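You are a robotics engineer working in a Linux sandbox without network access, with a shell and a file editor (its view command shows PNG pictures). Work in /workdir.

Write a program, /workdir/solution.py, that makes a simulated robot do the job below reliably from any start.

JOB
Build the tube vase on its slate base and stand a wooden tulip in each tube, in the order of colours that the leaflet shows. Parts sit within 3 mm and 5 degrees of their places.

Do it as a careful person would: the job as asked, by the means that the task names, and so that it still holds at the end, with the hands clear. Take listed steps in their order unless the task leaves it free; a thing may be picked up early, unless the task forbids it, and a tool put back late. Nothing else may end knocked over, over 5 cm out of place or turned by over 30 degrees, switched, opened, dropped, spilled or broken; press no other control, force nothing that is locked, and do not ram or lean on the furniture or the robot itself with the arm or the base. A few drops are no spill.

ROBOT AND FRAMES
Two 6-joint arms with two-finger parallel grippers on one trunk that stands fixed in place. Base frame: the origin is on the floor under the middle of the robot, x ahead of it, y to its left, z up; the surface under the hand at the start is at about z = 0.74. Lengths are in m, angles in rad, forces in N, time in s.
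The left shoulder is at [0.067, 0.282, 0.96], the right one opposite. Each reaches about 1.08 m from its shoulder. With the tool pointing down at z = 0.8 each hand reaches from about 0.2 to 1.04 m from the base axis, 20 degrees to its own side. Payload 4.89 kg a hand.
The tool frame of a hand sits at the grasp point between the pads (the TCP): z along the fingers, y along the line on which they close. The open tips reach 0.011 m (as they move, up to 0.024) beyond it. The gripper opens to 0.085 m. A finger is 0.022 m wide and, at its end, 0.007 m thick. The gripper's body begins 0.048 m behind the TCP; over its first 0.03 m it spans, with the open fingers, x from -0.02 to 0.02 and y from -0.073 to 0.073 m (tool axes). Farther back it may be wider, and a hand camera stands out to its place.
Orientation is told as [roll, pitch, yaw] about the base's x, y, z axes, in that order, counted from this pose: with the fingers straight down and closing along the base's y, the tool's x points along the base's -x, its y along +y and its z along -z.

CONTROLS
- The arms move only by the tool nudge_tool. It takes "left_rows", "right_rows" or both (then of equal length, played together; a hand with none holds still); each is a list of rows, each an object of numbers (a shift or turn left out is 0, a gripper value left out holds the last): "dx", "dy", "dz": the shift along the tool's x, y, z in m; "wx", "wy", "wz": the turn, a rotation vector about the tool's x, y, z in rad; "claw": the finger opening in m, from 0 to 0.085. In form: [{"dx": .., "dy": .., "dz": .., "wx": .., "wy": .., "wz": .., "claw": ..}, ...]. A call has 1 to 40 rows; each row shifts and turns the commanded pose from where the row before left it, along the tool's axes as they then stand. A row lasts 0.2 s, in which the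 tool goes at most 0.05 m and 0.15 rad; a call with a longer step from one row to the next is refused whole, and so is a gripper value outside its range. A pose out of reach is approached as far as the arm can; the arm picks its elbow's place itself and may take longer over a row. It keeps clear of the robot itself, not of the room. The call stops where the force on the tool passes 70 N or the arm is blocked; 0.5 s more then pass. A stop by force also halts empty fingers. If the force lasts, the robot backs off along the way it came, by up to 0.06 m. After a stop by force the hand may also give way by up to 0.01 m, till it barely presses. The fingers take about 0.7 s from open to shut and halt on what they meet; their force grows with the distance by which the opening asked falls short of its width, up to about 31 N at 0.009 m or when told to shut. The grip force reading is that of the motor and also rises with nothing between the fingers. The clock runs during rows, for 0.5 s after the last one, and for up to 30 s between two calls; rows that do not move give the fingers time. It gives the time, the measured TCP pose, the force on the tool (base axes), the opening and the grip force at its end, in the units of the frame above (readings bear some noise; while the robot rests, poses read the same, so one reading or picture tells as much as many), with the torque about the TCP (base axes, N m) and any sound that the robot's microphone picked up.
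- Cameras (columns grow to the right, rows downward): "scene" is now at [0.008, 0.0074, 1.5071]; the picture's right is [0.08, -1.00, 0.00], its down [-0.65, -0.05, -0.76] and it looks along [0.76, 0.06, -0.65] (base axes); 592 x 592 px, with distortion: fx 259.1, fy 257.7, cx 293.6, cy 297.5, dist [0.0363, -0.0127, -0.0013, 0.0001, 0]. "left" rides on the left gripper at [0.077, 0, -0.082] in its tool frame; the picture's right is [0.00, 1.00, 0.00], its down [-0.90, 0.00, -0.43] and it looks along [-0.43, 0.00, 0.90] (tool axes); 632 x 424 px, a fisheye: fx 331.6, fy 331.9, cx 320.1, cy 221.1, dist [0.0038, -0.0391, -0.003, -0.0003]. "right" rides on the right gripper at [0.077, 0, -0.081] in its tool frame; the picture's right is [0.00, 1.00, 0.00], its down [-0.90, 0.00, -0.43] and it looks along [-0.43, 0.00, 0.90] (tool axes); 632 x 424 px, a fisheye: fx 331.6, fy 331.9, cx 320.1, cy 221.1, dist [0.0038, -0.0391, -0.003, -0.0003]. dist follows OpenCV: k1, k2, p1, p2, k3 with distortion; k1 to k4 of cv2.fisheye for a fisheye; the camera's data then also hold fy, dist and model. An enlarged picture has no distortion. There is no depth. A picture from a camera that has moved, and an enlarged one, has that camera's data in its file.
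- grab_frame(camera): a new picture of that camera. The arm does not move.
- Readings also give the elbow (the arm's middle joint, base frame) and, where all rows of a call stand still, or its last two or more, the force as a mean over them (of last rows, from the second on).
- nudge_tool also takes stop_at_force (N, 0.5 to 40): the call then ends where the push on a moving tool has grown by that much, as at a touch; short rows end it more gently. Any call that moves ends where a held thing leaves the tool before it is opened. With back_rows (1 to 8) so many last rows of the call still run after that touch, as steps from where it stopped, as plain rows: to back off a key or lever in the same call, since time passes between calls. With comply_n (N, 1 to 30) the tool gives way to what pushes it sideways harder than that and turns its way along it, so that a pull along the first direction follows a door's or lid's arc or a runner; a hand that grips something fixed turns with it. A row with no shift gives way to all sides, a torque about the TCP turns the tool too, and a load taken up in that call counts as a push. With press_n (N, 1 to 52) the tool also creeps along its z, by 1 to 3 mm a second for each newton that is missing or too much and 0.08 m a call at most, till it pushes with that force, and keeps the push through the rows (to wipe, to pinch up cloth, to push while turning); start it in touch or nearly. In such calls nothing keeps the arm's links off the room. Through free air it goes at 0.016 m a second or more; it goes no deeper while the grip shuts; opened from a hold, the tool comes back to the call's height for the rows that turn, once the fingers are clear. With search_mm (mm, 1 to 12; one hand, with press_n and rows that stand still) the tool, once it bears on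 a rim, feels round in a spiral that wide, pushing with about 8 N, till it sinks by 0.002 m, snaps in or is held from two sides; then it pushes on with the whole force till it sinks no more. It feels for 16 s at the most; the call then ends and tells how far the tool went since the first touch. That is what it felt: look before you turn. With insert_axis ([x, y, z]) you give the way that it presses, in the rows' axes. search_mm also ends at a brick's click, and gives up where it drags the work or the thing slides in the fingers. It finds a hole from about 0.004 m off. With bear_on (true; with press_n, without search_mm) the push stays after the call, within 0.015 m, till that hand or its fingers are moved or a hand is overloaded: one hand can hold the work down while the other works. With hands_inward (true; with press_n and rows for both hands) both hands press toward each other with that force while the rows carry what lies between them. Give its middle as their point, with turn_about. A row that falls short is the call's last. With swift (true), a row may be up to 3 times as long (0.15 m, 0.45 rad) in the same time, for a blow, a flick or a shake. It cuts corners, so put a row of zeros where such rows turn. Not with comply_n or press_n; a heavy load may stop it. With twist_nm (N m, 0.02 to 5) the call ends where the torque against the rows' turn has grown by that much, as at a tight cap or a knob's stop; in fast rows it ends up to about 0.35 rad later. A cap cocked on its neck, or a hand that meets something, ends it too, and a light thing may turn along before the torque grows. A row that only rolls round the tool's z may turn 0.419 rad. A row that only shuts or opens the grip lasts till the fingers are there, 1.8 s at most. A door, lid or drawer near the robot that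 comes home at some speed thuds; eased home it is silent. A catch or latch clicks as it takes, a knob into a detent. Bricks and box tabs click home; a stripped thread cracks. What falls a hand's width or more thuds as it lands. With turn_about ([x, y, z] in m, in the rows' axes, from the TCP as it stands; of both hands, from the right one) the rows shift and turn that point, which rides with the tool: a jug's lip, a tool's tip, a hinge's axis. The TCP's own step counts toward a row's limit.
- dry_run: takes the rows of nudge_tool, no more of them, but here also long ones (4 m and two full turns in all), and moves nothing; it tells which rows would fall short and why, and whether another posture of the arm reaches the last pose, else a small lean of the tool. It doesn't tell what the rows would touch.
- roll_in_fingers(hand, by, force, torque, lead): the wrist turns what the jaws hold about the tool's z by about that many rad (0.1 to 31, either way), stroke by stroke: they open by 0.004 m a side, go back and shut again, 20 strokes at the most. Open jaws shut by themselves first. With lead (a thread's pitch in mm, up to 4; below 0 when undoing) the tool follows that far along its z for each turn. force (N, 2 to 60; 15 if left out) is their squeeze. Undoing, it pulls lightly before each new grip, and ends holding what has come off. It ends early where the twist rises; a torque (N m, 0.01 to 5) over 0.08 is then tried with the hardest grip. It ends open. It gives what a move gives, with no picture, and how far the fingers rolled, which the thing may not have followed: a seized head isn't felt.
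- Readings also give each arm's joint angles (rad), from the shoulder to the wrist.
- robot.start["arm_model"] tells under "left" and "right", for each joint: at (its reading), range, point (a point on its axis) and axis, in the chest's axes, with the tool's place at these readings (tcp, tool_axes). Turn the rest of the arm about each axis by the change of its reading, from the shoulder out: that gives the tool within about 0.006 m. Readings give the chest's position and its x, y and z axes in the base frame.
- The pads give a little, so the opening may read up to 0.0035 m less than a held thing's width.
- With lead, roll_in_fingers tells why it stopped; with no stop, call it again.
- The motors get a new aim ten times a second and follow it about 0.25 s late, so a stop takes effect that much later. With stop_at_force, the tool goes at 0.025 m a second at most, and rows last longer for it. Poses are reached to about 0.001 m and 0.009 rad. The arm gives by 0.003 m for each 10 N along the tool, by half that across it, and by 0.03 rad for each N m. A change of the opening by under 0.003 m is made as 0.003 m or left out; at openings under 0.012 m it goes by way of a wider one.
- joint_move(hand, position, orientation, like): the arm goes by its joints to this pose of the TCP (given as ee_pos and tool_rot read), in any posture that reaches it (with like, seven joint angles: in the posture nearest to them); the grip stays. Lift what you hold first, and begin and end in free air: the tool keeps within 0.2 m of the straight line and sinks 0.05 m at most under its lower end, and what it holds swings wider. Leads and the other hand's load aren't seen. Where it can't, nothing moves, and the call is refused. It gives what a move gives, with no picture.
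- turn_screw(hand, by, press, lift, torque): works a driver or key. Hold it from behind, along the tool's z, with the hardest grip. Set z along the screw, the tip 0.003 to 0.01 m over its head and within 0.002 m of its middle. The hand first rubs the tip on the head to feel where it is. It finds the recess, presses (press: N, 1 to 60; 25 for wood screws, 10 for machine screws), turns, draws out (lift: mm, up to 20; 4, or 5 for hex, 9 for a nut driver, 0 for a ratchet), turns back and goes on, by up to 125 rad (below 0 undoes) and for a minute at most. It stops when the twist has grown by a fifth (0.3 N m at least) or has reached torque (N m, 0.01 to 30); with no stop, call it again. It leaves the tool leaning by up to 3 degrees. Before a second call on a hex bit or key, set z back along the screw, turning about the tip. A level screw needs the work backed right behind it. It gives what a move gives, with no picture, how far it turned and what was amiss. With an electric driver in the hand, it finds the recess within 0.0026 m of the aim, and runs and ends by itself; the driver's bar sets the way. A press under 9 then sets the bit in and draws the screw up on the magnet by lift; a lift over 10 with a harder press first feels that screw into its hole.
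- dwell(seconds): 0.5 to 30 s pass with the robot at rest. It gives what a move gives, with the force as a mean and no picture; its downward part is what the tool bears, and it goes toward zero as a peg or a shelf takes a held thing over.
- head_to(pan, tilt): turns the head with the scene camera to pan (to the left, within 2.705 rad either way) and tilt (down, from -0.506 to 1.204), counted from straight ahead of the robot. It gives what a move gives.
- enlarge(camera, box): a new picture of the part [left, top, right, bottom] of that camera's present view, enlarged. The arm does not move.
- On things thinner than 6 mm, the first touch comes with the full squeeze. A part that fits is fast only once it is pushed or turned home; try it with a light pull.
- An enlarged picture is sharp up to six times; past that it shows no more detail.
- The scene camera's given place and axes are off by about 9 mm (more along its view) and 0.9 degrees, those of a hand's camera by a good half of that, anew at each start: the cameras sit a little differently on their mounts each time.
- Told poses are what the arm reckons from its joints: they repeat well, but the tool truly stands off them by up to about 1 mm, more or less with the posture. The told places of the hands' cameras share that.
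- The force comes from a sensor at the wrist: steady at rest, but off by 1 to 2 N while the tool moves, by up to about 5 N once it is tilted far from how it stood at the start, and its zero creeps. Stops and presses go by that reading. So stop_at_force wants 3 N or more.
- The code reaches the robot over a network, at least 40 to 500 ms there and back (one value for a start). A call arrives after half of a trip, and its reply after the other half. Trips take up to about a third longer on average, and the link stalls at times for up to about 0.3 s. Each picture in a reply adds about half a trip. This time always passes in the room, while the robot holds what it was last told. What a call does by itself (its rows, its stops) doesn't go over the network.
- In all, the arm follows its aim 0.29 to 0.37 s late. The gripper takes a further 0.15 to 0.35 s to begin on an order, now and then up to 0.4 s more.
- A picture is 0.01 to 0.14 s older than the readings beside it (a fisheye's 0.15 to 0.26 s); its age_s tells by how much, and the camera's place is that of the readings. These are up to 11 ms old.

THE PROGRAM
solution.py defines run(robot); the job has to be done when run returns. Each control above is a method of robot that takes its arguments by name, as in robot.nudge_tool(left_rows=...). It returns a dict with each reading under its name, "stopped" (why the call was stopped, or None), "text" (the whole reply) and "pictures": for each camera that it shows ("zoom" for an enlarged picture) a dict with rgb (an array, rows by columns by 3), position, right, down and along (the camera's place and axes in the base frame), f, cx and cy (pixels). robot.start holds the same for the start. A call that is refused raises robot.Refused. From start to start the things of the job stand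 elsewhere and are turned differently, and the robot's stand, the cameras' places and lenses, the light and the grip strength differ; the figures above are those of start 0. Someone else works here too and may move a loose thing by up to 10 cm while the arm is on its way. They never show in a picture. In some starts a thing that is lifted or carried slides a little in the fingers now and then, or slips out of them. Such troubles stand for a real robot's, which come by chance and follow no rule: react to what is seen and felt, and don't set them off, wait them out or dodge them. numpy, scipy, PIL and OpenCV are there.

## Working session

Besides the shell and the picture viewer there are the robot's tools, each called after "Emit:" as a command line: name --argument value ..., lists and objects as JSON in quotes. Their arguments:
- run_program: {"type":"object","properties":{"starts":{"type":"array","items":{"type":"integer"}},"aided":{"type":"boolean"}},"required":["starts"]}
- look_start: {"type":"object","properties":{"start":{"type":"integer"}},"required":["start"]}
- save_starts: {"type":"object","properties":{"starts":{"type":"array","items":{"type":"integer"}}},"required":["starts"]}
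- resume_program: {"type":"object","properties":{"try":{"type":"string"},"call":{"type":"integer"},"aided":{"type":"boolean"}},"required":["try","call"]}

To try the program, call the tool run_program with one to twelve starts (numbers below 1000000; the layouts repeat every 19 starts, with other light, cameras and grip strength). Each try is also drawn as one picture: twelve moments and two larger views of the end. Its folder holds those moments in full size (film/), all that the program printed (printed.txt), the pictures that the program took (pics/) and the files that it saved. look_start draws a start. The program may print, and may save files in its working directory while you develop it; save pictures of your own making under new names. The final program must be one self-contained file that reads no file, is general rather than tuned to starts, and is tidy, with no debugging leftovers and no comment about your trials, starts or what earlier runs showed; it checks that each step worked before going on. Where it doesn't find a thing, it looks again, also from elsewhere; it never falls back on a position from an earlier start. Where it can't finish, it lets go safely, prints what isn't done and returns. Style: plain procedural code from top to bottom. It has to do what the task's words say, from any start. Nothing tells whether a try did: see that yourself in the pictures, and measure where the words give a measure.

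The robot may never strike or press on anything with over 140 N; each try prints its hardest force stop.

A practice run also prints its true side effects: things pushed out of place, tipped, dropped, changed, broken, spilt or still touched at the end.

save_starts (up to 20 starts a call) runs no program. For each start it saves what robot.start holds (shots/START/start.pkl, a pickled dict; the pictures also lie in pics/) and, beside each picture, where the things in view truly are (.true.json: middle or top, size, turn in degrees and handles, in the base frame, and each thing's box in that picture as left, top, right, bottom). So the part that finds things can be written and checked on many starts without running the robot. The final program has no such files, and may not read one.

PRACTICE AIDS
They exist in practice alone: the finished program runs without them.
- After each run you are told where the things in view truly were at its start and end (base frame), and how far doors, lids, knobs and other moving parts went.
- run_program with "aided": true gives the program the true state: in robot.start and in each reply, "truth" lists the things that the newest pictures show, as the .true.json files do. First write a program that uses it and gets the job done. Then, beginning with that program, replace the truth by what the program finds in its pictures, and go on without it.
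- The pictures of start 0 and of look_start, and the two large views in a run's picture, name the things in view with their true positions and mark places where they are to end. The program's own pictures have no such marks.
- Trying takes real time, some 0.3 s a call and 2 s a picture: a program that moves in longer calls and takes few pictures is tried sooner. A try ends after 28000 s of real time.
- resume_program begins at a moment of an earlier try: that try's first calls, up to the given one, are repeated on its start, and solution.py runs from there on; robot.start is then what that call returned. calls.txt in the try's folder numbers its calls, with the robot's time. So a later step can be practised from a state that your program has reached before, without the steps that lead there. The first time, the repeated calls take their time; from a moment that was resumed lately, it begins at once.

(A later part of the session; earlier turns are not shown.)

```bash
cd /workdir && cat src/58_stock.py src/60_plan.py
```

```text
# ---------------------------------------------------------------------------------------------
# Taking stock
# ---------------------------------------------------------------------------------------------

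UPRIGHTS = ("first upright", "second upright")
TUBES = tuple(f"tube {number}" for number in range(1, 6))
TULIPS = tuple(f"tulip {number}" for number in range(1, 6))


def set_slate(pose):
    """Notes where the slate is, and with it all that has been built on it."""
    note("slate", "slate", pose)
    for name, place in state["places"].items():
        note(name, kind_of(name), pose @ place)
    built = [(kind_of(name), place) for name, place in state["places"].items() if kind_of(name) not in ("tube", "tulip")]
    built.append(("slate", np.eye(4)))
    SHAPES["vase"] = {
        "edges": np.vstack([np.c_[apply(place, SHAPES[kind]["edges"][:, :3]), SHAPES[kind]["edges"][:, 3:] @ place[:3, :3].T]
                            for kind, place in built]),
        "boxes": np.vstack([SHAPES[kind]["boxes"] + np.r_[place[:3, 3], 0, 0, 0, 0] for kind, place in built])}


def set_backdrop():
    """Keeps the arms out of the space behind the farthest part, where other things stand and overhang."""
    tubes = [corners_of("tube", pose_of(name))[:, 0].max() for name in TUBES if pose_of(name) is not None]
    state["far bound"] = max(state["far bound"], pose_of("slate")[0, 3] + 0.13, *tubes)
    state["backdrop"] = [(shift(state["far bound"] + room + 0.2, -0.3, state["table"] + height), np.array([0.2, 0.8, half]), 0)
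                         for room, height, half in ((0.028, 0.12, 0.12), (0.0, 0.285, 0.045))]


def level_frame(pose, height):
    """A level frame at this height along a part's z, with its x along the part if that lies."""
    lies = abs(pose[2, 2]) < 0.5
    return shift(*apply(pose, (0, 0, height))) @ turn(z=np.arctan2(pose[1, 2], pose[0, 2]) if lies else yaw_of(pose))


def spot(cameras, name, reach):
    """Looks at a thing from where these cameras are. True if it is within `reach` of where it was thought to be."""
    kind, guess = "vase" if name == "slate" else kind_of(name), pose_of(name)
    cover = all_but(name, *state["places"]) if kind == "vase" else all_but(name)
    pictures = close_ups(kind, guess, cameras, reach + 0.005)
    pivot = level_frame(guess, 0.1 if kind == "tulip" else 0.0)
    turning = 0.0 if kind == "tube" and guess[2, 2] > 0.7 else 1.0
    pose = search(pictures, kind, guess, pivot, (reach, reach, 0, 0, 0, turning * 4 * reach), 0.001, cover)
    pose, share, _ = refine(pictures, kind, pose, pivot, np.array([0.005, 0.005, 0.0001, 0.0002, 0.0002, 0.05 * turning]), cover)
    log('spot', name, twist_of(inverse(pivot) @ pose @ inverse(guess) @ pivot) * 1000, share, truth_error(kind, pose))
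    if share > 0.45 and kind == "vase":
        set_slate(pose)
    elif share > 0.45:
        note(name, kind, pose)
    return share > 0.45


def find_lost():
    """Seeks all things whose place is not known, with the hands high enough to pass over any of them."""
    held = [load[0] for load in state["held"].values() if load]
    for name in [name for name in state["things"] if pose_of(name) is None and name not in held and name not in state["places"]]:
        kind, last = "vase" if name == "slate" else kind_of(name), state["last seen"][name]
        state["keep over"] = 0.28 if kind == "vase" else 0.16
        pose = seek(kind, last)
        state["keep over"] = 0.0
        if pose is None:
            raise Trouble(f"the {name} cannot be found")
        if kind == "vase":
            set_slate(shift(*pose[:2, 3], state["table"]) @ turn(z=(yaw_of(pose) + np.pi / 2) % np.pi - np.pi / 2))
        else:
            note(name, kind, pose)
        if kind == "tulip":
            state["colours"][name] = flower_colour(close_ups(kind, pose, ("scene", "left")), pose)


def check_vase():
    """Looks whether the vase still stands where it did, and finds it again if not. Gives True if it has moved."""
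    before = pose_of("slate")
    if before is not None and not spot(CAMERAS, "slate", 0.004):
        lose("slate", "slate", before)
        for name in state["places"]:
            note(name, kind_of(name), None)
    find_lost()
    return before is None or apart(before, pose_of("slate")) > 0.003


def take_stock():
    """Looks whether each loose thing still is where it was, and finds those again that are not."""
    for name in ("block", "wide rail", "narrow rail", *UPRIGHTS, *TUBES, *TULIPS):
        if name not in state["places"] and pose_of(name) is not None and not spot(CAMERAS, name, 0.004):
            lose(name, kind_of(name), pose_of(name))
    find_lost()
    set_backdrop()


def calibrate_cameras():
    """Gives True if the pictures of each hand's camera agree with each other once it is calibrated."""
    slate, block = pose_of("slate")[:3, 3], pose_of("block")[:3, 3]
    pictures = [photograph("scene", patch(slate - (0.1, 0, 0), 0.2, 0.2, 0.03)),
                photograph("scene", patch((slate + block) / 2, 0.2, 0.33, 0.03))]
    for hand in HANDS:
        pictures += calibration_views(hand)
        park(hand)
        pictures.append(photograph(hand, np.vstack([corners_of(name, pose_of(name), 0.02) for name in FLAT])))
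    for rough in (True, False, False):
        sightings = [sighting for picture in pictures for sighting in sightings_in(picture, rough)]
        agreed = calibrate(sightings)
    log('calibration', len(agreed), agreed.sum(), state["table"], [twist_of(state["correction"][h]) for h in HANDS])
    cameras = [sighting[0]["camera"] for good, sighting in zip(agreed, sightings) if good]
    return all(cameras.count(hand) >= 6 for hand in HANDS)


def survey_uprights():
    for name, (x, y) in zip(UPRIGHTS, BLOCK_SLOTS):
        guess = pose_of("block") @ shift(x, y, BLOCK_HEIGHT)
        lose(name, "upright", guess)
        note(name, "upright", find_upright(close_ups("upright", guess, ("scene", "right")), name, guess, 0.006))


def survey_tubes():
    """Finds the tubes from the lookouts, and any that are missing with the right hand at other places."""
    middle, poses = pose_of("block")[:3, 3] + (0.02, 0.1, 0), []
    region = patch(middle, 0.28, 0.3, TUBE_LENGTH)
    for heading in (None, 0.0, 1.2, -0.6):
        if heading is not None:
            view("right", middle, 0.5, heading, 0.8, heading)
        poses += find_tubes([photograph(camera, region) for camera in CAMERAS], middle, 0.38, 5 - len(poses), poses)
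        if len(poses) == 5:
            break
    park("right")
    for name, pose in itertools.zip_longest(TUBES, poses):
        lose(name, "tube", shift(*middle))
        note(name, "tube", pose)


def survey_tulips():
    """Finds the tulips and the rest on which they lie, if need be with the left hand right over them."""
    middle = pose_of("slate")[:3, 3] + (-0.08, 0.32, 0.029)
    for distance in (None, 0.4):
        if distance is not None:
            view("left", middle, distance)
        pictures = [photograph(camera, patch(middle, 0.21, 0.21, 0.02)) for camera in ("scene", "left")]
        poses = find_tulips(pictures, middle, 0.27, middle[2])[:5]
        if len(poses) == 5:
            break
    park("left")
    if len(poses) < 3:
        raise Trouble("the tulips cannot be found")
    middle = np.mean([middle_of("tulip", pose) for pose in poses], axis=0)
    heading = np.median([np.arctan2(pose[1, 2], pose[0, 2]) for pose in poses])
    note("rest", "rest", shift(*middle[:2], state["table"]) @ turn(z=heading))
    state["left bound"] = max(state["left bound"], middle[1] + 0.26)
    for name, pose in itertools.zip_longest(TULIPS, poses):
        lose(name, "tulip", poses[0])
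        if pose is not None:
            note(name, "tulip", pose)
            state["colours"][name] = flower_colour(pictures, pose)


def read_leaflet():
    """Finds the leaflet and reads the order of the colours, by the scene camera and else by a hand's."""
    foot = pose_of("slate")[:3, 3] + (0.13, 0.2, 0)
    for camera in CAMERAS:
        if camera != "scene":
            view(camera, foot + (0.06, 0, 0.12), 0.5, lean=0.9)
        leaflet = find_leaflet(photograph(camera, patch(foot + (0.06, 0, 0), 0.1, 0.3, 0.28)), foot)
        state["wanted"] = None if leaflet is None else read_strip(camera, leaflet)
        if camera != "scene":
            park(camera)
        if state["wanted"] is not None:
            return note("leaflet", "leaflet", leaflet)
    raise Trouble("the order of the colours cannot be read from the leaflet")


def survey():
    for hand in HANDS:
        park(hand)
    turn_head(0.0, 0.65)
    for _ in range(3):
        state["things"].clear()
        find_flat_parts()
        if calibrate_cameras():
            break
    else:
        raise Trouble("the cameras' pictures do not agree with each other")
    set_slate(pose_of("slate"))
    read_leaflet()
    survey_uprights()
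    survey_tubes()
    survey_tulips()
    find_lost()
    set_backdrop()
    state["keep over"] = 0.0


# ---------------------------------------------------------------------------------------------
# Choosing the hand and the grip
# ---------------------------------------------------------------------------------------------

CLEAR = 0.03        # the fingers come down on a part, and leave it, straight over this height
CARRY = 0.045       # how far over its place a part is lifted, and how far over its opening it arrives

# For each kind of part: the room beside it for the open fingers, how far over its opening it is lined up,
# the push that seats it, in how many turns about its z it is the same, and the heights over its seat at
# which it enters an opening.
ROOM = {"upright": 0.009, "wide rail": 0.007, "narrow rail": 0.007, "tube": 0.008, "tulip": 0.009}
HOVER = {"upright": 0.008, "wide rail": 0.008, "narrow rail": 0.008, "tube": 0.008, "tulip": 0.018}
PUSH = {"upright": 14, "wide rail": 14, "narrow rail": 14, "tube": 8, "tulip": 4}
TURNS = {"upright": 2, "wide rail": 2, "narrow rail": 2, "tube": 24, "tulip": 24}
ENTRIES = {"upright": (TENON,), "wide rail": (UPRIGHT_TOP - LOWER_STEP, UPPER_STEP - LOWER_STEP),
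           "narrow rail": (UPRIGHT_TOP - UPPER_STEP,), "tulip": (TUBE_LENGTH - TUBE_FLOOR,),
           "tube": tuple(step + SOCKET_DEPTH for step in (UPPER_STEP + RAIL_HEIGHT, LOWER_STEP + RAIL_HEIGHT, 0.0))}


def width_of(kind, held_at):
    """How wide a part is between the fingers."""
    if kind == "upright":
        return 0.012 if abs(held_at[1, 1]) > 0.7 else 0.038
    return {"wide rail": 0.056, "narrow rail": 0.042, "tube": 2 * TUBE_RADIUS, "tulip": 2 * STEM_RADIUS}[kind]


def opening_for(kind, held_at, leaving=False):
    """How far the fingers open round a part; they leave a tulip widely, because it then leans on the rim of its tube."""
    return 0.045 if leaving and kind == "tulip" else width_of(kind, held_at) + 2 * ROOM[kind]


def grip(kind, lean, low, depth, along=0.0, spin=0.0):
    """The tool's pose in a part's frame: the pads reach down to `low`, and `depth` past the part's middle."""
    tips = turn(z=spin) @ shift(along, 0, low + depth * np.cos(lean) + 0.011 * abs(np.sin(lean))) @ turn(y=-lean) @ DOWN
    return tips @ shift(z=depth - finger_reach(width_of(kind, tips)))


def grips_of(kind, fallen):
    """The grips that suit a kind of part, each with a price. One that has fallen over is taken by the finger tips."""
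    if kind == "upright" and fallen:
        return [(grip(kind, lean, 0.06, (0.004 - 0.011 * np.cos(lean)) / np.sin(lean), spin=np.pi / 2), 0.5 * abs(lean - 1.0))
                for lean in (0.7, 0.85, 1.0, 1.15, 1.3, 1.45)]
    if kind == "upright":
        return [(grip(kind, lean, low, 0.014), 0.3 * abs(lean - 0.5) + price)
                for lean in (-0.3, 0.0, 0.25, 0.5, 0.7, 0.9, 1.1) for low, price in ((0.064, 0.0), (0.078, 0.15))]
    if kind == "tube":
        return [(grip(kind, lean, TUBE_LENGTH - 0.021, (0.0095 - 0.011 * np.cos(lean)) / np.sin(lean) if fallen else 0.009), 0.5 * abs(lean - 0.7))
                for lean in ((0.9, 1.05, 1.2, 1.35) if fallen else (0.0, 0.3, 0.5, 0.7, 0.9, 1.1))]
    if kind == "tulip":
        return [(grip(kind, lean, LEAF_FOOT - 0.025, 0.005 if fallen else 0.009), 0.5 * abs(lean - 1.3)) for lean in (1.05, 1.2, 1.35, 1.5)]
    return [(grip(kind, lean, 0.002, 0.005, along, np.pi / 2), abs(lean - 0.1) + 12 * abs(along))
            for lean in (-0.4, -0.2, 0.0, 0.2, 0.4, 0.6) for along in (0.0, -0.024, 0.024, -0.05, 0.05)]


def has_fallen(name):
    pose = pose_of(name)
    if kind_of(name) == "tulip":
        return apply(pose, (0, 0, 0.13))[2] < state["table"] + 0.02
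    return pose[2, 2] < 0.7


def raised(pose, height):
    return shift(z=height) @ pose


def last_height(kind, held_at):
    """How far over its seat a part is let go, because lower down the fingers would meet the rim of its opening."""
    if kind not in ("tube", "tulip"):
        return 0.0
    tips = apply(held_at, [(x, 0, finger_reach(width_of(kind, held_at))) for x in (-0.011, 0.011)])
    return max(0.0, ENTRIES[kind][0] + 0.0025 - tips[:, 2].min())


def way_out(hand, tool, opening, boxes, rise):
    """The cost and the end of the best way for empty fingers from a grip: up by `rise`, then up or back."""
    balls, best = gripper_balls(opening), (np.inf, None)
    if crowding(hand, [tool], balls, boxes) < np.inf:
        for share in (0.0, 0.5, 1.0) if rise else (1.0,):
            end = shift(*0.08 * unit(np.array([0, 0, 1 - share]) - share * tool[:3, 2])) @ raised(tool, rise)
            cost = crowding(hand, way_through([tool, raised(tool, rise), end], 0.025), balls, boxes) + 0.1 * abs(share - 0.5)
            best = min(best, (cost, end), key=lambda way: way[0])
    return best


def awkwardness(hand, tool):
    """A small price for a wrist that is turned away from the way the arm comes."""
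    outward = tool[:2, 3] - state["shoulder"][hand][:2]
    return 0.08 * (lean_and_spin(tool)[1] - np.arctan2(outward[1], outward[0])) ** 2


def best_pick(hand, name, held_at, boxes):
    """The cost, the grip in the part's frame and the stand-off pose for taking a part by one of its like grips."""
    kind, options = kind_of(name), [(np.inf, None, None)]
    for step in range(TURNS[kind]):
        turned = turn(z=2 * np.pi * step / TURNS[kind]) @ held_at
        tool = pose_of(name) @ turned
        if tool[2, 2] < -0.3:
            cost, stand_off = way_out(hand, tool, opening_for(kind, held_at), boxes, CLEAR)
            options.append((cost + awkwardness(hand, tool) + 5 * tool[2, 1] ** 2, turned, stand_off))
    return min(options, key=lambda option: option[0])


def best_place(hand, kind, held_at, seat, boxes):
    """The cost, the turn of the part about its z and the way out, for setting it on its seat by this grip."""
    options = [(np.inf, None, None)]
    for step in range(TURNS[kind]):
        spin = turn(z=2 * np.pi * step / TURNS[kind])
        tool = seat @ spin @ held_at
        last = raised(tool, last_height(kind, held_at))
        way = way_through([last, raised(tool, ENTRIES[kind][0] + CARRY)], 0.025)
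        cost = crowding(hand, way, gripper_balls(width_of(kind, held_at)), boxes)
        if cost < np.inf:
            leaving, stand_off = way_out(hand, last, opening_for(kind, held_at, leaving=True), boxes, 0.0 if kind == "tulip" else CLEAR)
            options.append((cost + leaving / 2 + awkwardness(hand, tool), spin, stand_off))
    return min(options, key=lambda option: option[0])


def best_plan(names, seat):
    """The part of these, the hand, the grip and the stand-off pose that bring it to its seat with the most room."""
    best, least, kind = None, np.inf, kind_of(names[0])
    for fallen in {has_fallen(name) for name in names}:
        for hand, (held_at, price) in itertools.product(HANDS, grips_of(kind, fallen)):
            if price < least:
                price += best_place(hand, kind, held_at, seat, obstacles(names if len(names) == 1 else ()))[0]
            for name in names:
                if price < least and has_fallen(name) == fallen:
                    cost, turned, stand_off = best_pick(hand, name, held_at, obstacles([name]))
                    if price + cost < least:
                        best, least = (name, hand, turned, stand_off), price + cost
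    log('plan', least, best and best[:2], best and lean_and_spin(pose_of(best[0]) @ best[2]))
    return best
```

```bash
cd /workdir && cat src/70_handle.py src/80_run.py; cat dev/log.py dev/rec.py
```

```text
# ---------------------------------------------------------------------------------------------
# Taking a part and fitting it
# ---------------------------------------------------------------------------------------------

def seat_of(place):
    return pose_of("slate") @ place


def check_grip(hand, name, width):
    if not width - 0.0045 < finger_gap(hand) < width + 0.0035:
        raise Trouble(f"the fingers are {1000 * finger_gap(hand):.0f} mm apart, and the {name} is {1000 * width:.0f} mm across")


def lift_clear(hand):
    """Goes up till the fingers and their load are free of everything, and inward where the reach asks for it."""
    start, balls, boxes = state["aim"][hand], carried_balls(hand), obstacles()
    inward = unit(state["shoulder"][hand][:2] - start[:2, 3])
    for pull, height in itertools.product((0.0, 0.02, 0.06), np.arange(CARRY, 0.2, 0.015)):
        goal = shift(*pull * inward, height) @ start
        if crowding(hand, [goal], balls, boxes) < np.inf:
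            return move(hand, [goal], pace=0.4)


def pick(name, hand, held_at, stand_off):
    kind, opening = kind_of(name), opening_for(kind_of(name), held_at)
    park(OTHER[hand])
    travel(hand, stand_off, opening)
    for reach in (0.012, 0.004):
        if not spot([hand], name, reach):
            raise Trouble(f"the {name} is no longer where it was")
        tool = pose_of(name) @ held_at
        settle(hand, raised(tool, CLEAR))
    if not feel(hand, [raised(tool, height) for height in (0.025, 0.02, 0.015, 0.011, 0.008, 0.005, 0.003, 0.0015, 0.0)], 6):
        log('stopped', (tool_pose(hand) - tool)[:3, 3])
        if apart(tool_pose(hand), tool) > 0.003:
            raise Trouble(f"the fingers met something on their way down to the {name}")
    set_fingers(hand, 0.0)
    log('gap', finger_gap(hand), state["readings"][hand + "_grip_force"], state["readings"][hand + "_wrist_force"])
    try:
        check_grip(hand, name, width_of(kind, held_at))
    except Trouble:
        set_fingers(hand, opening)
        raise
    slip = twist_of(inverse(tool_pose(hand)) @ tool)
    state["held"][hand] = (name, step_of(slip * (1, 0, 1, 0, 1, 0)) @ inverse(held_at))
    state["taken from"][name] = pose_of(name)
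    note(name, kind, None)
    lift_clear(hand)
    check_grip(hand, name, width_of(kind, held_at))


def held_pose(hand):
    return tool_pose(hand) @ state["held"][hand][1]


def cover_of_vase(hand):
    kind = kind_of(state["held"][hand][0])
    return all_but("slate", *state["places"]) + ([] if kind == "tube" else placed_boxes(kind, held_pose(hand)))


def watch(hand, later):
    """Brings the free hand's camera to see the held part from the side, where its sliding shows best."""
    free, kind, part = OTHER[hand], kind_of(state["held"][hand][0]), held_pose(hand)
    points = apply(part, part_balls(kind)[:, :3])
    points = np.vstack([points, np.tile(raised(part, -0.04)[:3, 3], (len(points) // 2, 1))])
    target, cover, options = points.mean(axis=0), covering_boxes(free, [hand]) + all_but("slate", *state["places"]), []
    for heading, lean, spin in itertools.product(np.arange(-2.1, 2.2, 0.3), (0.15, 0.4, 0.7, 1.0), (0.0, 1.0)):
        for distance, aside in itertools.product((0.26, 0.33, 0.43), (0.0, -0.35, 0.35)):
            pose = looking(free, target, distance, leaning(heading, lean, spin * heading), aside)
            eye = (pose @ state["mount"][free])[:3, 3]
            slant = 1 - abs(unit(target - eye) @ tool_pose(hand)[:3, 1])
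            options.append((3 * slant + 2 * distance + 0.2 * abs(aside) + 0.5 * apart(pose, tool_pose(free)), eye, pose))
    boxes, balls, best, least = obstacles(arm=hand, later=later), gripper_balls(0.085), None, np.inf
    for cost, eye, pose in sorted(options, key=lambda option: option[0]):
        if cost < least:
            cost += crowding(free, [pose], balls, boxes, room=0.04)
        if cost < least:
            cost += 4 * hidden(eye, points, cover).mean()
        if cost < least and route(free, pose, 0.085) is not None:
            best, least = pose, cost
    log('watch', least, best is not None and best[:3, 3], best is not None and lean_and_spin(best))
    if best is not None and apart(best, state["aim"][free]) > 0.03:
        travel(free, best, 0.085)


def measure_vase(hand, seat, camera):
    """Looks where the vase stands, just before this hand adds to it."""
    guess, kind, cover = pose_of("slate"), kind_of(state["held"][hand][0]), cover_of_vase(hand)
    pictures = close_ups("vase", guess, [camera])
    if kind in ("upright", "tube"):
        pictures.append(photograph(camera, patch(seat[:3, 3], 0.055, 0.06, ENTRIES[kind][0])))
    pivot = shift(*seat[:2, 3], guess[2, 3]) @ turn(z=yaw_of(guess))
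    pose = search(pictures, "vase", guess, pivot, (0.006, 0.006, 0, 0, 0, 0.02), 0.001, cover)
    pose, share, _ = refine(pictures, "vase", pose, pivot, np.array([0.005, 0.005, 0.0001, 0.0002, 0.0002, 0.02]), cover)
    log('vase', twist_of(inverse(pivot) @ pose @ inverse(guess) @ pivot) * 1000, share, truth_error("slate", pose))
    if share < 0.35:
        raise Trouble("the vase is no longer where it was")
    set_slate(pose)


def side_view(hand, seat):
    """The free hand's picture of the held part and its seat, set straight by the vase that it shows."""
    kind, slate = kind_of(state["held"][hand][0]), pose_of("slate")
    picture = photograph(OTHER[hand], np.vstack([corners_of(kind, held_pose(hand), 0.025), patch(seat[:3, 3], 0.05, 0.06, -0.02)]))
    pose, share, _ = refine([picture], "vase", slate, seat, np.array([0.001, 0.001, 0.001, 0.0002, 0.0002, 0.001]), cover_of_vase(hand))
    log('  side', (pose @ inverse(slate) @ seat - seat)[:3, 3] * 1000, share)
    if share > 0.35:
        picture["told"] = slate @ inverse(pose) @ picture["told"]
    return picture


def measure_hold(hand, seat):
    """Looks at how the part now lies in the fingers, in which it may have slid and turned."""
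    name, hold = state["held"][hand]
    kind, tool, cover = kind_of(name), tool_pose(hand), all_but(name)
    guess, width = tool @ hold, width_of(kind, inverse(hold))
    check_grip(hand, name, width)
    pictures = close_ups(kind, guess, [hand], 0.025) + [side_view(hand, seat)]
    pivot = shift(*apply(tool, (0, 0, finger_reach(width) - 0.01))) @ turn(z=yaw_of(tool @ turn(z=np.pi / 2)) - np.pi / 2)
    fits = []
    for ranges, favour in (((0.002, 0, 0.002, 0, 0.02, 0), 1.15), ((0.01, 0, 0.006 if "rail" in kind else 0.028, 0, 0.3, 0), 1.0)):
        pose = search(pictures, kind, guess, pivot, ranges, 0.001, cover)
        pose, share, _ = refine(pictures, kind, pose, pivot, np.array([0.002, 0.001, 0.002, 0.003, 0.02, 0.003]), cover)
        fits.append((favour * sum(likeness(picture, kind, pose, pose[None], 0.0007, cover)[0] for picture in pictures), share, pose))
    _, share, pose = max(fits, key=lambda fit: fit[0])
    log('hold', name, twist_of(inverse(pivot) @ pose @ inverse(guess) @ pivot) * 1000, share, [fit[0] for fit in fits], truth_error(kind, guess), truth_error(kind, pose))
    if share > 0.3:
        state["held"][hand] = (name, inverse(tool) @ pose)


def misfit(hand, seat):
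    """How far the held part is beside its seat, how far it has yet to go down, and by what angle it leans."""
    kind, pose = kind_of(state["held"][hand][0]), inverse(seat) @ held_pose(hand)
    return np.hypot(*pose[:2, 3]), pose[2, 3] - last_height(kind, inverse(state["held"][hand][1])), np.arccos(min(1.0, pose[2, 2]))


def lower(hand, seat):
    """Lowers the held part till it bears on something, slowly where it enters an opening."""
    kind, start = kind_of(state["held"][hand][0]), state["aim"][hand]
    top = height = (start @ state["held"][hand][1])[2, 3] - seat[2, 3]
    last, poses = last_height(kind, inverse(state["held"][hand][1])), []
    while height > (last if last > 0.002 else -0.004):
        near = min(abs(height - 0.001 - entry) for entry in (*ENTRIES[kind], last))
        height -= np.clip(near - 0.003, 0.001, 0.005)
        poses.append(raised(start, height - top))
    feel(hand, poses, PUSH[kind])
    log('lowered', (tool_pose(hand)[:2, 3] - start[:2, 3]) * 1000, np.array(misfit(hand, seat)) * 1000, state["readings"][hand + "_wrist_force"], bool(state["readings"]["stopped"]))


def feel_round(hand, kind):
    """Feels for the opening in a small spiral while the part bears on its rim."""
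    before = tool_pose(hand)
    play(hand, [], rest=5, press_n=PUSH[kind], search_mm=3.0, insert_axis=[float(v) for v in -before[2, :3]])
    state["aim"][hand] = tool_pose(hand)
    log('searched', (tool_pose(hand) - before)[:3, 3] * 1000, state["readings"][hand + "_wrist_force"])


def over_seat(hand, place, spin, height):
    """The tool's pose that puts the held part at this height over its opening."""
    name, hold = state["held"][hand]
    return raised(seat_of(place) @ spin @ inverse(hold), ENTRIES[kind_of(name)][0] + height)


def line_up(hand, place):
    """Brings the held part just over its opening. Gives the way out for the hand, from where it lets go."""
    name = state["held"][hand][0]
    kind = kind_of(name)
    for _ in range(3):
        hold = state["held"][hand][1]
        cost, spin, stand_off = best_place(hand, kind, inverse(hold), seat_of(place), obstacles())
        if spin is None:
            raise Trouble(f"the {name} cannot be brought to its place as it is held")
        last = raised(seat_of(place) @ spin @ inverse(hold), last_height(kind, inverse(hold)))
        log('place', cost, lean_and_spin(last))
        if "rail" in kind:
            travel(hand, shift(*-0.09 * pose_of("slate")[:3, 0]) @ over_seat(hand, place, spin, CARRY))
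            measure_vase(hand, seat_of(place), hand)
        travel(hand, over_seat(hand, place, spin, CARRY))
        watch(hand, [last, stand_off])
        measure_hold(hand, seat_of(place))
        if np.linalg.norm(twist_of(inverse(hold) @ state["held"][hand][1])[3:]) < 0.08:
            break
        park(OTHER[hand])
    move(hand, [over_seat(hand, place, spin, HOVER[kind])], pace=0.4)
    if "rail" not in kind:
        measure_vase(hand, seat_of(place), OTHER[hand] if kind == "tulip" else hand)
    measure_hold(hand, seat_of(place))
    settle(hand, over_seat(hand, place, spin, HOVER[kind] / 2))
    return inverse(last) @ stand_off


def insert(hand, seat):
    """Lowers the part that is lined up. Gives True once the cameras show it on its seat."""
    kind = kind_of(state["held"][hand][0])
    for attempt in range(3):
        lower(hand, seat)
        measure_hold(hand, seat)
        beside, left, lean = misfit(hand, seat)
        log('misfit', beside * 1000, left * 1000, lean)
        if beside > (0.006 if kind == "tulip" else 0.003) or lean > 0.045:
            return False
        if left < (0.005 if kind == "tulip" else 0.002):
            return True
        if attempt < 2 and kind != "tulip":
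            feel_round(hand, kind)
    return False


def is_seated(name, place):
    """Looks whether a part that has been let go sits on its seat; a tulip may lean there as its tube allows."""
    kind, seat, cover = kind_of(name), seat_of(place), all_but(name)
    pictures = close_ups(kind, seat, CAMERAS, 0.03 if kind == "tulip" else 0.015)
    beside, lean = (0.007, 0.1) if kind == "tulip" else (0.002, 0.015)
    pivot = seat @ shift(*middle_of(kind, np.eye(4)))
    pose = search(pictures, kind, seat, pivot, (beside, beside, 0.007, lean, lean, 0), 0.001, cover)
    pose, share, _ = refine(pictures, kind, pose, pivot, np.array([0.001, 0.001, 0.003, 0.01, 0.01, 0.005]), cover)
    off = inverse(seat) @ pose
    log('seated', name, off[:3, 3] * 1000, np.degrees(np.arccos(min(1, off[2, 2]))), share, truth_error(kind, pose))
    return share > 0.4 and abs(off[2, 3]) < (0.008 if kind == "tulip" else 0.004)


def set_seated(name, place):
    state["places"][name] = place
    set_slate(pose_of("slate"))


def fit(hand, place):
    name = state["held"][hand][0]
    kind = kind_of(name)
    for _ in range(3):
        way_back = line_up(hand, place)
        if insert(hand, seat_of(place)):
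            break
        lift_clear(hand)
    else:
        raise Trouble(f"the {name} does not go down to its seat")
    set_fingers(hand, opening_for(kind, inverse(state["held"][hand][1]), leaving=True))
    state["held"][hand] = None
    note(name, kind, seat_of(place))
    tool = state["aim"][hand]
    move(hand, [raised(tool, 0.0 if kind == "tulip" else CLEAR), tool @ way_back], pace=0.5)
    if not is_seated(name, place):
        raise Trouble(f"the {name} has not stayed on its seat")
    set_seated(name, place)




# ---------------------------------------------------------------------------------------------
# Going on after a step went wrong
# ---------------------------------------------------------------------------------------------

def clear_hands():
    """Lets things come to rest, notes what has left the fingers, and takes both hands to their lookouts."""
    state["readings"] = state["robot"].dwell(seconds=1.5)
    for hand in HANDS:
        state["aim"][hand] = tool_pose(hand)
        if state["held"][hand] and finger_gap(hand) < 0.003:
            name = state["held"][hand][0]
            lose(name, kind_of(name), held_pose(hand))
            state["held"][hand] = None
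        if finger_gap(hand) < 0.08:
            lift_clear(hand)
    for hand in HANDS:
        park(hand)


def put_back(hand):
    """Sets the held part down where it was taken from, or else below the hand's way there."""
    name, hold = state["held"][hand]
    kind, origin = kind_of(name), state["taken from"][name]
    for height in (CARRY, 0.08, 0.12):
        goal = raised(origin @ inverse(hold), height)
        if route(hand, goal) is not None:
            break
    travel(hand, goal)
    feel(hand, [raised(goal, -depth) for depth in np.arange(0.003, height + 0.01, 0.003)], 4)
    set_fingers(hand, finger_gap(hand) + 2 * ROOM[kind])
    note(name, kind, held_pose(hand))
    state["held"][hand] = None
    clear_hands()


def recover(kind, place):
    """Finds out how things stand now. A part that is still held stays so only if the vase has been moved."""
    clear_hands()
    if pose_of("slate") is not None and not any(state["held"].values()):
        for name in parts_for(kind, place):
            last = state["last seen"][name] if pose_of(name) is None else pose_of(name)
            if is_open(place) and np.hypot(*(last - seat_of(place))[:2, 3]) < 0.04 and is_seated(name, place):
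                set_seated(name, place)
    if not check_vase():
        for hand in HANDS:
            if state["held"][hand]:
                put_back(hand)
    take_stock()


# ---------------------------------------------------------------------------------------------
# The job
# ---------------------------------------------------------------------------------------------

# The leaflet's steps: what they are called, the kind of part, and its place in the slate's frame.
ORDINALS = ("first", "second", "third", "fourth", "fifth")
STEPS = ([(f"the {side} upright", "upright", shift(0, SIDE[side] * SLOT, SLATE_HEIGHT)) for side in HANDS]
         + [("the wide rail", "wide rail", shift(z=SLATE_HEIGHT + LOWER_STEP)),
            ("the narrow rail", "narrow rail", shift(z=SLATE_HEIGHT + UPPER_STEP))]
         + [(f"the {ordinal} tube from the left", "tube", shift(0, y, SLATE_HEIGHT - SOCKET_DEPTH))
            for ordinal, y in zip(ORDINALS, HOLES)]
         + [(f"the {ordinal} tulip from the right", "tulip", shift(0, y, SLATE_HEIGHT - SOCKET_DEPTH + TUBE_FLOOR))
            for ordinal, y in zip(ORDINALS, HOLES[::-1])])


def is_open(place):
    return not any(np.allclose(place, taken) for taken in state["places"].values())


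def parts_for(kind, place):
    """The loose parts that may go to a place. The tulips are shared out by how their colours match the leaflet's."""
    names = [name for name in state["things"] if kind_of(name) == kind and name not in state["places"]]
    if kind != "tulip":
        return names
    empty = [(y, dot) for y, dot in zip(HOLES, state["wanted"]) if is_open(shift(0, y, place[2, 3]))]
    unlike = [[np.sum((hue_of(dot) - hue_of(state["colours"][name])) ** 2) for name in names] for _, dot in empty]
    return [names[index] for (y, _), index in zip(empty, linear_sum_assignment(unlike)[1]) if np.isclose(y, place[1, 3])]


def add_part(kind, place):
    holding = [hand for hand in HANDS if state["held"][hand]]
    if holding:
        return fit(holding[0], place)
    plan = best_plan(parts_for(kind, place), seat_of(place))
    if plan is None:
        raise Trouble(f"no hand can bring a {kind} from where it lies to its place")
    pick(*plan)
    fit(plan[1], place)


def carry_out(title, kind, place):
    """Does one step. Gives False if it keeps going wrong."""
    for attempt in range(6):
        try:
            if attempt > 0:
                recover(kind, place)
            if is_open(place):
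                add_part(kind, place)
            return True
        except Trouble as trouble:
            log('TROUBLE', str(trouble))
            print(f"Setting {title}: {trouble}.")
    return False


def run(robot):
    try:
        if not resumed(robot):  # dev
            begin(robot)
            survey()
        set_slate(pose_of("slate"))  # dev
        for title, kind, place in STEPS:
            if not is_open(place): continue  # dev
            snapshot()  # dev
            if not carry_out(title, kind, place):
                break
    except (Trouble, robot.Refused) as trouble:
        print(f"Stopped: {trouble}.")
    try:
        clear_hands()
        for hand in HANDS:
            if state["held"][hand]:
                put_back(hand)
    except (Trouble, robot.Refused) as trouble:
        print(f"The hands could not be taken clear: {trouble}.")
    seated = [place for name, place in state["places"].items() if pose_of(name) is not None and is_seated(name, place)]
    undone = [title for title, _, place in STEPS if not any(place is other for other in seated)]
    print("Not done: " + ", ".join(undone) + "." if undone else "The vase is built and the tulips stand in the leaflet's order.")


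def _fmt(v):
    if isinstance(v, str): return v
    if isinstance(v, (bool, np.bool_)) or v is None: return str(v)
    try:
        a = np.asarray(v, float)
    except Exception:
        return '(' + ' '.join(_fmt(x) for x in v) + ')' if isinstance(v, (tuple, list)) else str(v)
    if a.ndim == 0: return '%.4g' % a
    return '[' + ' '.join(_fmt(x) for x in np.round(a, 4)) + ']'
def log(*items):
    LOG.append('#%s ' % state.get('call', 0) + ' '.join(_fmt(v) for v in items))
    if ECHO: print(LOG[-1])
LOG = []; ECHO = False

_TN = {'slate': ('slate base', 0.012), 'upright': ('oak upright', 0.0505), 'wide rail': ('wide rail', 0.006), 'narrow rail': ('narrow rail', 0.006), 'tube': ('glass tube', 0.069), 'tulip': ('wooden tulip', 0.1245), 'vase': ('slate base', 0.012), 'block': ('none', 0)}
def truth_error(kind, pose):
    n, h = _TN[kind]; c = apply(pose, (0, 0, h))
    ts = [t for t in state.get('truth') or [] if t['name'] == n]
    if not ts: return 'T?'
    t = min(ts, key=lambda t: np.linalg.norm(c - t['centre']))
    e = (c - t['centre']) * 1000
    return 'E(%.1f %.1f %.1f tilt %s)' % (*e, t['tilt'])

SNAP = None
def snapshot():
    import pickle
    keep = {k: v for k, v in state.items() if k not in ('robot', 'truth', 'readings')}
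    keep['lens'] = {c: {**p, 'rgb': p['rgb'].shape} for c, p in state['lens'].items()}
    if not ECHO: pickle.dump(keep, open('snap_%d.pkl' % state.get('call', 0), 'wb'))
    log('snapshot')
def resumed(robot):
    if SNAP is None: return False
    import pickle, base64
    state.clear(); state.update(pickle.loads(base64.b64decode(SNAP)))
    state['lens'] = {c: {**p, 'rgb': np.zeros(p['rgb'], np.uint8)} for c, p in state['lens'].items()}
    state['robot'] = robot; state['readings'] = robot.dwell(seconds=0.5)
    return True


# ---- development recorder ----
import pickle, time, traceback
_inner_run = run
class _Recorder:
    def __init__(self, robot):
        self._r = robot; self.start = robot.start; self.Refused = robot.Refused
        self.log = [('start', None, self._slim(robot.start))]
    def _slim(self, r):
        r = dict(r)
        r['pictures'] = {k: {a: (cv2.imencode('.png', b, [16, 1])[1] if a == 'rgb' else b) for a, b in v.items()} for k, v in r.get('pictures', {}).items()}
        return r
    def __getattr__(self, name):
        def call(**kw):
            r = getattr(self._r, name)(**kw)
            self.log.append((name, kw, self._slim(r)))
            n = len(self.log) - 1
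            if r.get('truth'): state['truth'] = r['truth']
            extra = [l for l in r['text'].split('\n') if name in ('nudge_tool', 'dwell') and not l.startswith(('time_s', 'left_', 'right_', 'chest', 'head pan', 'stops so', 'left joints', 'right joints'))]
            extra = [l.replace('the force on the tool changed by as much as was asked; the commanded pose now lies on the row\'s line, as far along as the tool got', 'force') for l in extra]
            if extra: LOG.append('   #%d t=%.0f ' % (n, r.get('time_s', 0)) + ' | '.join(extra)[:400])
            state['call'] = n
            return r
        return call
def run(robot):
    rec = _Recorder(robot)
    try:
        _inner_run(rec)
    except Exception:
        LOG.append(traceback.format_exc()); print('CRASH', traceback.format_exc().strip().split('\n')[-1])
    open('log.txt', 'w').write('\n'.join(LOG) + '\n')
    pickle.dump({k: state.get(k) for k in ('correction', 'things', 'table', 'mount', 'places', 'held', 'backdrop', 'left bound', 'keep over', 'colours', 'wanted')}, open('state.pkl', 'wb'))
    pickle.dump(rec.log, open('rec.pkl', 'wb'))
```

```bash
cd /workdir/dev && ls -la && cat load.py ed.py && cat mk2.py p3.py f7.py f3.py; ls /tmp/*.pkl; ls ../runs | tail -30
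```

```text
total 252
drwxr-xr-x  2 agent agent 4096 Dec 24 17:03 .
drwxr-xr-x 10 agent agent 4096 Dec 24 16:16 ..
-rw-r--r--  1 agent agent 3005 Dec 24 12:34 base0.py
-rw-r--r--  1 agent agent  133 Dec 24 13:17 build.sh
-rw-r--r--  1 agent agent 1113 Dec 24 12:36 cal1.py
-rw-r--r--  1 agent agent  670 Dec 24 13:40 d1.py
-rw-r--r--  1 agent agent 1595 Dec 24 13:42 d2.py
-rw-r--r--  1 agent agent 1249 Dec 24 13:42 d3.py
-rw-r--r--  1 agent agent  836 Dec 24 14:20 d4.py
-rw-r--r--  1 agent agent  539 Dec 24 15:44 ed.py
-rw-r--r--  1 agent agent 2710 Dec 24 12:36 ef.py
-rw-r--r--  1 agent agent  354 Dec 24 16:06 f1.py
-rw-r--r--  1 agent agent  856 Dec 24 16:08 f2.py
-rw-r--r--  1 agent agent 2131 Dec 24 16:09 f3.py
-rw-r--r--  1 agent agent 1032 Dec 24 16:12 f4.py
-rw-r--r--  1 agent agent  767 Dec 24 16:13 f5.py
-rw-r--r--  1 agent agent 1225 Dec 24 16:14 f6.py
-rw-r--r--  1 agent agent 1638 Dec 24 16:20 f7.py
-rw-r--r--  1 agent agent  695 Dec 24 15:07 fin.py
-rw-r--r--  1 agent agent 1484 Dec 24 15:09 h1.py
-rw-r--r--  1 agent agent 1324 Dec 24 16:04 h2.py
-rw-r--r--  1 agent agent  155 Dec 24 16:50 lg.sh
-rw-r--r--  1 agent agent 2203 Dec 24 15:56 load.py
-rw-r--r--  1 agent agent 1793 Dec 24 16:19 log.py
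-rw-r--r--  1 agent agent 1252 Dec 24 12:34 m1.py
-rw-r--r--  1 agent agent  762 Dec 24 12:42 m2.py
-rw-r--r--  1 agent agent 1396 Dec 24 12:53 m3.py
-rw-r--r--  1 agent agent 1165 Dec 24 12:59 m4.py
-rw-r--r--  1 agent agent   48 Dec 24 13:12 m5.py
-rw-r--r--  1 agent agent  597 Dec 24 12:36 meas1.py
-rw-r--r--  1 agent agent  833 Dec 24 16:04 mk1.py
-rw-r--r--  1 agent agent 1549 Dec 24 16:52 mk2.py
-rw-r--r--  1 agent agent  248 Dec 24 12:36 p.npy
-rw-r--r--  1 agent agent 3761 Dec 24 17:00 p1.py
-rw-r--r--  1 agent agent 2207 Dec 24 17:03 p2.py
-rw-r--r--  1 agent agent  781 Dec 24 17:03 p3.py
-rw-r--r--  1 agent agent 1107 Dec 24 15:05 r1.py
-rw-r--r--  1 agent agent 1071 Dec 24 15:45 r2.py
-rw-r--r--  1 agent agent 1809 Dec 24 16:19 rec.py
-rw-r--r--  1 agent agent  306 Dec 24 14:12 resume.sh
-rw-r--r--  1 agent agent  661 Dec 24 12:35 sheet.py
-rw-r--r--  1 agent agent  407 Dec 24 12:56 show.py
-rw-r--r--  1 agent agent  346 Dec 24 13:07 show2.py
-rw-r--r--  1 agent agent  509 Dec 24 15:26 show3.py
-rw-r--r--  1 agent agent  668 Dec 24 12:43 t1.py
-rw-r--r--  1 agent agent  766 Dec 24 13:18 t10.py
-rw-r--r--  1 agent agent  730 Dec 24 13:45 t11.py
-rw-r--r--  1 agent agent 1494 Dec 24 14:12 t12.py
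-rw-r--r--  1 agent agent 2724 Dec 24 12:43 t2.py
-rw-r--r--  1 agent agent  377 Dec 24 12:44 t3.py
-rw-r--r--  1 agent agent  690 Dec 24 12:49 t4.py
-rw-r--r--  1 agent agent  683 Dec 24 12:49 t5.py
-rw-r--r--  1 agent agent  989 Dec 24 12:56 t6.py
-rw-r--r--  1 agent agent 1666 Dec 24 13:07 t7.py
-rw-r--r--  1 agent agent 1049 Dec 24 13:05 t8.py
-rw-r--r--  1 agent agent  656 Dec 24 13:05 t9.py
-rw-r--r--  1 agent agent 1669 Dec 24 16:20 truthstate.py
-rw-r--r--  1 agent agent  601 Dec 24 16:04 v1.py
-rw-r--r--  1 agent agent  484 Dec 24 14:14 why.py
-rw-r--r--  1 agent agent 2411 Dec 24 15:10 x1.py
-rw-r--r--  1 agent agent 1505 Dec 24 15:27 x2.py
-rw-r--r--  1 agent agent 1091 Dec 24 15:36 x3.py
-rw-r--r--  1 agent agent 1752 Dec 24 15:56 x4.py
import glob,os,sys,pickle,json,cv2,numpy as np
def source(): return ''.join(open(f).read() for f in sorted(glob.glob('/workdir/src/*.py'))+['/workdir/dev/log.py'])
def module():
    import types
    open('/tmp/sol_src.py','w').write(source())
    m=types.ModuleType('sol'); exec(compile(source(),'/tmp/sol_src.py','exec'),m.__dict__); m.ECHO=True; return m
def prep(m,pic,cam,cover=None):
    pic.update(camera=cam,told=m.told_pose(pic),cover=cover or [])
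    pic['image']=cv2.GaussianBlur(pic['rgb'].astype(np.float32),(0,0),0.7); return pic
def draw(m,pic,items,scale=1,cover=()):
    im=cv2.resize(pic['rgb'][:,:,::-1].copy(),None,fx=scale,fy=scale,interpolation=cv2.INTER_CUBIC)
    for kind,pose in items:
        P,_=m.visible_edges(pic,kind,pose,cover)
        for u,v in (m.to_pixels(pic,P)+0.5)*scale-0.5: cv2.circle(im,(int(u*16),int(v*16)),10,(255,0,255),-1,cv2.LINE_AA,4)
    return im
def fat(r):
    r=dict(r); r['pictures']={k:{a:(cv2.imdecode(b,1) if a=='rgb' else b) for a,b in v.items()} for k,v in r.get('pictures',{}).items()}; return r
class End(BaseException): pass
class Replay:
    class Refused(Exception): pass
    def __init__(s,run,stop=None):
        s.log=pickle.load(open(f'/workdir/runs/{run}/rec.pkl','rb')); s.start=fat(s.log[0][2]); s.i=0; s.stop=stop
    def __getattr__(s,name):
        def call(**kw):
            s.i+=1
            if s.i>=len(s.log) or s.log[s.i][0]!=name or (s.stop and s.i>=s.stop): raise End(f'call {s.i}: {name}')
            return fat(s.log[s.i][2])
        return call
def pictures(m,run,limit=9999,only=None):
    """all enlarged pictures of a run, prepared as photograph() does, with the call number"""
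    rp=Replay(run); m.begin(rp); out=[]
    for i,(name,kw,r) in enumerate(rp.log):
        if 'left_ee_pos' in r: m.state['readings']=r
        if i>limit: break
        if name=="enlarge" and (only is None or i in only):
            p=prep(m,fat(r)['pictures']['zoom'],kw['camera'],m.covering_boxes(kw['camera'])); p['call']=i; p['truth']=r.get('truth')
            if kw['camera']!='scene': p['tool']=p['told']@m.inverse(m.state['mount'][kw['camera']]); p['gap']=m.finger_gap(kw['camera'])
            out.append(p)
    return out
import re
def sub(f,a,b):
    f='/workdir/src/'+f; s=open(f).read(); assert s.count(a)==1,(f,s.count(a),a); open(f,'w').write(s.replace(a,b))
def func(f,name,new):
    """replace the top-level function `name`"""
    f='/workdir/src/'+f; s=open(f).read()
    m=re.search(r'^def %s\(.*?(?=^\S|\Z)'%name,s,re.S|re.M); assert m,name
    m=re.search(r'^def %s\(.*?\n(?=\n\n\S|\n*\Z)'%name,s,re.S|re.M)
    open(f,'w').write(s[:m.start()]+(new.strip('\n')+'\n' if new.strip() else '')+(s[m.end():] if new.strip() else s[m.end():].lstrip('\n')))
# replay runs and keep every verification fit: (tag, kind, pose, pictures, cover)
from load import *
import multiprocessing as mp, inspect
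def go(run):
    m=module(); m.ECHO=False; m.snapshot=lambda:None; m.print=lambda *a:None
    rp=Replay(run); out=[]; real=m.refine
    def refine(pictures,kind,pose,pivot,slack,cover=(),**kw):
        r=real(pictures,kind,pose,pivot,slack,cover,**kw); tag=inspect.stack()[1].function
        if tag in ('spot','measure_hold','is_seated','measure_vase','examine'):
            m.state['truth']=rp.log[rp.i][2].get('truth')
            e=dict(run=run,call=rp.i,tag=tag,kind=kind,pose=r[0],guess=pose,pivot=pivot,slack=slack,share=r[1],cover=list(cover),err=m.truth_error(kind,r[0]),shape=m.SHAPES[kind] if kind=='vase' else None,correction=dict(m.state['correction']),
                   pics=[{k:(cv2.imencode('.png',v,[16,1])[1] if k=='rgb' else v) for k,v in p.items() if isinstance(k,str) and k!='image'} for p in pictures])
            if out and out[-1]['call']==e['call'] and tag=='measure_hold':
                L=lambda x:sum(m.likeness(p,kind,x['pose'],x['pose'][None],0.0007,cover)[0] for p in pictures)
                if L(e)>1.15*L(out[-1]): out[-1]=e
            else: out.append(e)
        return r
    m.refine=refine
    try: m.run(rp)
    except End as e: print(run,'END',e)
    pickle.dump(out,open(f'/tmp/fits_{run}.pkl','wb')); return run,len(out),rp.i
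if __name__=='__main__':
    cv2.setNumThreads(1)
    for l in mp.Pool(2,maxtasksperchild=1).imap(go,sys.argv[1:]): print(l,flush=True)
import pickle,numpy as np,warnings
warnings.simplefilter('ignore'); np.set_printoptions(precision=2,suppress=True,linewidth=200)
R=pickle.load(open('/tmp/p2.pkl','rb'))
def pooled(r):
    o,c=r[5],r[6]; w=np.where(np.isnan(o),0,c); return np.nansum(o*w,0)/w.sum(0)
for key in sorted({(r[1].split()[-1],r[0]) for r in R}):
    print(*key)
    for cl in ('true','real','along','aside'):
        S=[r for r in R if (r[1].split()[-1],r[0])==key and r[2]==cl]
        if not S: continue
        A=np.array([pooled(r) for r in S]); q=(0,10,50) if cl=='true' else (50,90,100)
        print('   %-5s n=%2d'%(cl,len(S)),'  '.join('%s%s'%(n,np.nanpercentile(v,q)) for n,v in (('lo',A[:,0]),('mid',A[:,1]),('hi',A[:,2]),('min',np.nanmin(A[:,:3],1)),('col',A[:,3])) if not np.isnan(v).all()))
# plans for the toppled things of run 017, from their true poses
from f3 import *
def go(k):
    m=module(); m.ECHO=False; out=[]
    for name,kind,was,P,T,h in cases(k,m):
        m.state.update({'keep over':0.0,'far bound':0.0})
        for t in T[:1]:
            # the true pose: best yaw and sense by the pictures
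            best=(-9,None)
            for yaw in np.radians(np.arange(0,360,2)):
                pose=m.shift(*t['centre'])@m.turn(z=yaw)@m.turn(x=np.radians(t['tilt']))@m.shift(z=-h)
                s=sum(m.likeness(p,kind,pose,pose[None],0.001)[0] for p in P)-(kind=='tube')*2*m.apart(pose,was)
                if s>best[0]: best=(s,pose)
            pose=best[1]
            saved=pickle.dumps({k2:m.state[k2] for k2 in ('things','places')})
            m.note(name,kind,pose); m.state['places']={}
            todo=[s for s in m.STEPS if s[1]==kind]
            for title,kd,place in m.STEPS:
                if kd==kind: break
                n=[n for n in m.state['things'] if m.kind_of(n)==kd and n not in m.state['places']][0]; m.state['places'][n]=place
            m.set_slate(m.pose_of('slate')); m.set_backdrop()
            res=[]
            for title,kd,place in (todo[0],todo[-1]):
                p=m.best_plan([name],m.seat_of(place)); res.append('NONE' if p is None else p[1][0]+'%.1f'%float(m.LOG[-1].split()[2]))
            out.append(f"{k} {kind} {t['centre']} axis {np.round(pose[:3,2],2)} {res}")
            m.state.update(pickle.loads(saved))
    return '\n'.join(out)
if __name__=='__main__':
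    cv2.setNumThreads(1)
    for l in mp.Pool(2).imap(go,eval(sys.argv[1])): print(l,flush=True)
from load import *
import time,multiprocessing as mp
TN={'tube':('glass tube',.069),'upright':('oak upright',.0505),'tulip':('wooden tulip',.1245)}
def cases(k,m):
    D=pickle.load(open(f'/tmp/fall_{k}.pkl','rb')); m.state.update(D['snap'])
    for name,P in D['cases']:
        kind=m.kind_of(name); tn,h=TN[kind]
        for p in P: p['image']=cv2.GaussianBlur(p['rgb'].astype(np.float32),(0,0),0.7)
        T=[]
        for p in P:
            for t in p['truth']:
                if t['name']==tn and not any(np.linalg.norm(np.subtract(t['centre'],u['centre']))<0.01 for u in T): T.append(t)
        was=m.pose_of(name); m.note(name,kind,None)
        for n,th in list(m.state['things'].items()):
            if kind=='tube' and th['kind']==kind and th['pose'] is not None and k in (61,68) and min(np.linalg.norm(m.apply(th['pose'],(0,0,h))-t['centre']) for t in T)>0.01 and m.apart(th['pose'],was)<0.17: m.note(n,kind,None)
        known=[m.apply(th['pose'],(0,0,h)) for n,th in m.state['things'].items() if th['kind']==kind and th['pose'] is not None]
        T=[t for t in T if min(np.linalg.norm(q-t['centre']) for q in known)>0.006 and t['centre'][2]>0.7]
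        yield name,kind,was,P,T,h
def go(k):
    m=module(); m.ECHO=False; out=[]
    for name,kind,was,P,T,h in cases(k,m):
        if not T or kind not in sys.argv[2]: continue
        t0=time.time(); U=[m.unexplained(p) for p in P]; place=np.r_[m.middle_of(kind,was)[:2],m.state['table']+0.01]; R=[]
        for u in U:
            for i,lead in enumerate(m.leads_in(u,kind,place,0.17,3)):
                s,sh,pose=m.follow_lead(U,m.camera_pose(u)[:3,3],kind,lead)
                R.append((s,sh,u['camera'][0]+str(i),min(np.linalg.norm(m.apply(pose,(0,0,h))-t['centre']) for t in T)*1000,pose))
        R.sort(key=lambda r:-r[0])
        out.append(f'{k} {kind} {time.time()-t0:.0f}s '+' '.join('%s:%.2f/%.2f/%.0f'%(r[2],r[0],r[1],r[3]) for r in R))
        pickle.dump(R,open(f'/tmp/seek_{k}_{kind}.pkl','wb'))
    return '\n'.join(out)
if __name__=='__main__':
    cv2.setNumThreads(1)
    for l in mp.Pool(2).imap(go,eval(sys.argv[1])): print(l,flush=True)
/tmp/fall_61.pkl
/tmp/fall_62.pkl
/tmp/fall_64.pkl
/tmp/fall_65.pkl
/tmp/fall_67.pkl
/tmp/fall_68.pkl
/tmp/fall_69.pkl
/tmp/fall_70.pkl
/tmp/fall_71.pkl
/tmp/fall_73.pkl
/tmp/fall_74.pkl
/tmp/fall_75.pkl
/tmp/fits_018_start0.pkl
/tmp/fits_018_start39.pkl
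/tmp/fits_018_start44.pkl
/tmp/fits_018_start80.pkl
/tmp/p1.pkl
/tmp/p2.pkl
/tmp/seek_61_tube.pkl
/tmp/seek_61_tulip.pkl
/tmp/seek_61_upright.pkl
/tmp/seek_62_tube.pkl
/tmp/seek_62_tulip.pkl
/tmp/seek_62_upright.pkl
/tmp/seek_64_tube.pkl
/tmp/seek_64_tulip.pkl
/tmp/seek_64_upright.pkl
/tmp/seek_65_tube.pkl
/tmp/seek_65_tulip.pkl
/tmp/seek_65_upright.pkl
/tmp/seek_67_tube.pkl
/tmp/seek_68_tube.pkl
/tmp/seek_69_tube.pkl
/tmp/seek_70_tube.pkl
/tmp/seek_71_tube.pkl
/tmp/seek_73_tube.pkl
/tmp/seek_75_tube.pkl
011_start38
011_start39
011_start41
011_start44
012_start0
012_start39
012_start40
012_start41
012_start47
012_start53
013_start40
014_start40
015_start40
016_start40
017_start61
017_start62
017_start64
017_start65
017_start67
017_start68
017_start69
017_start70
017_start71
017_start73
017_start74
017_start75
018_start0
018_start39
018_start44
018_start80
```

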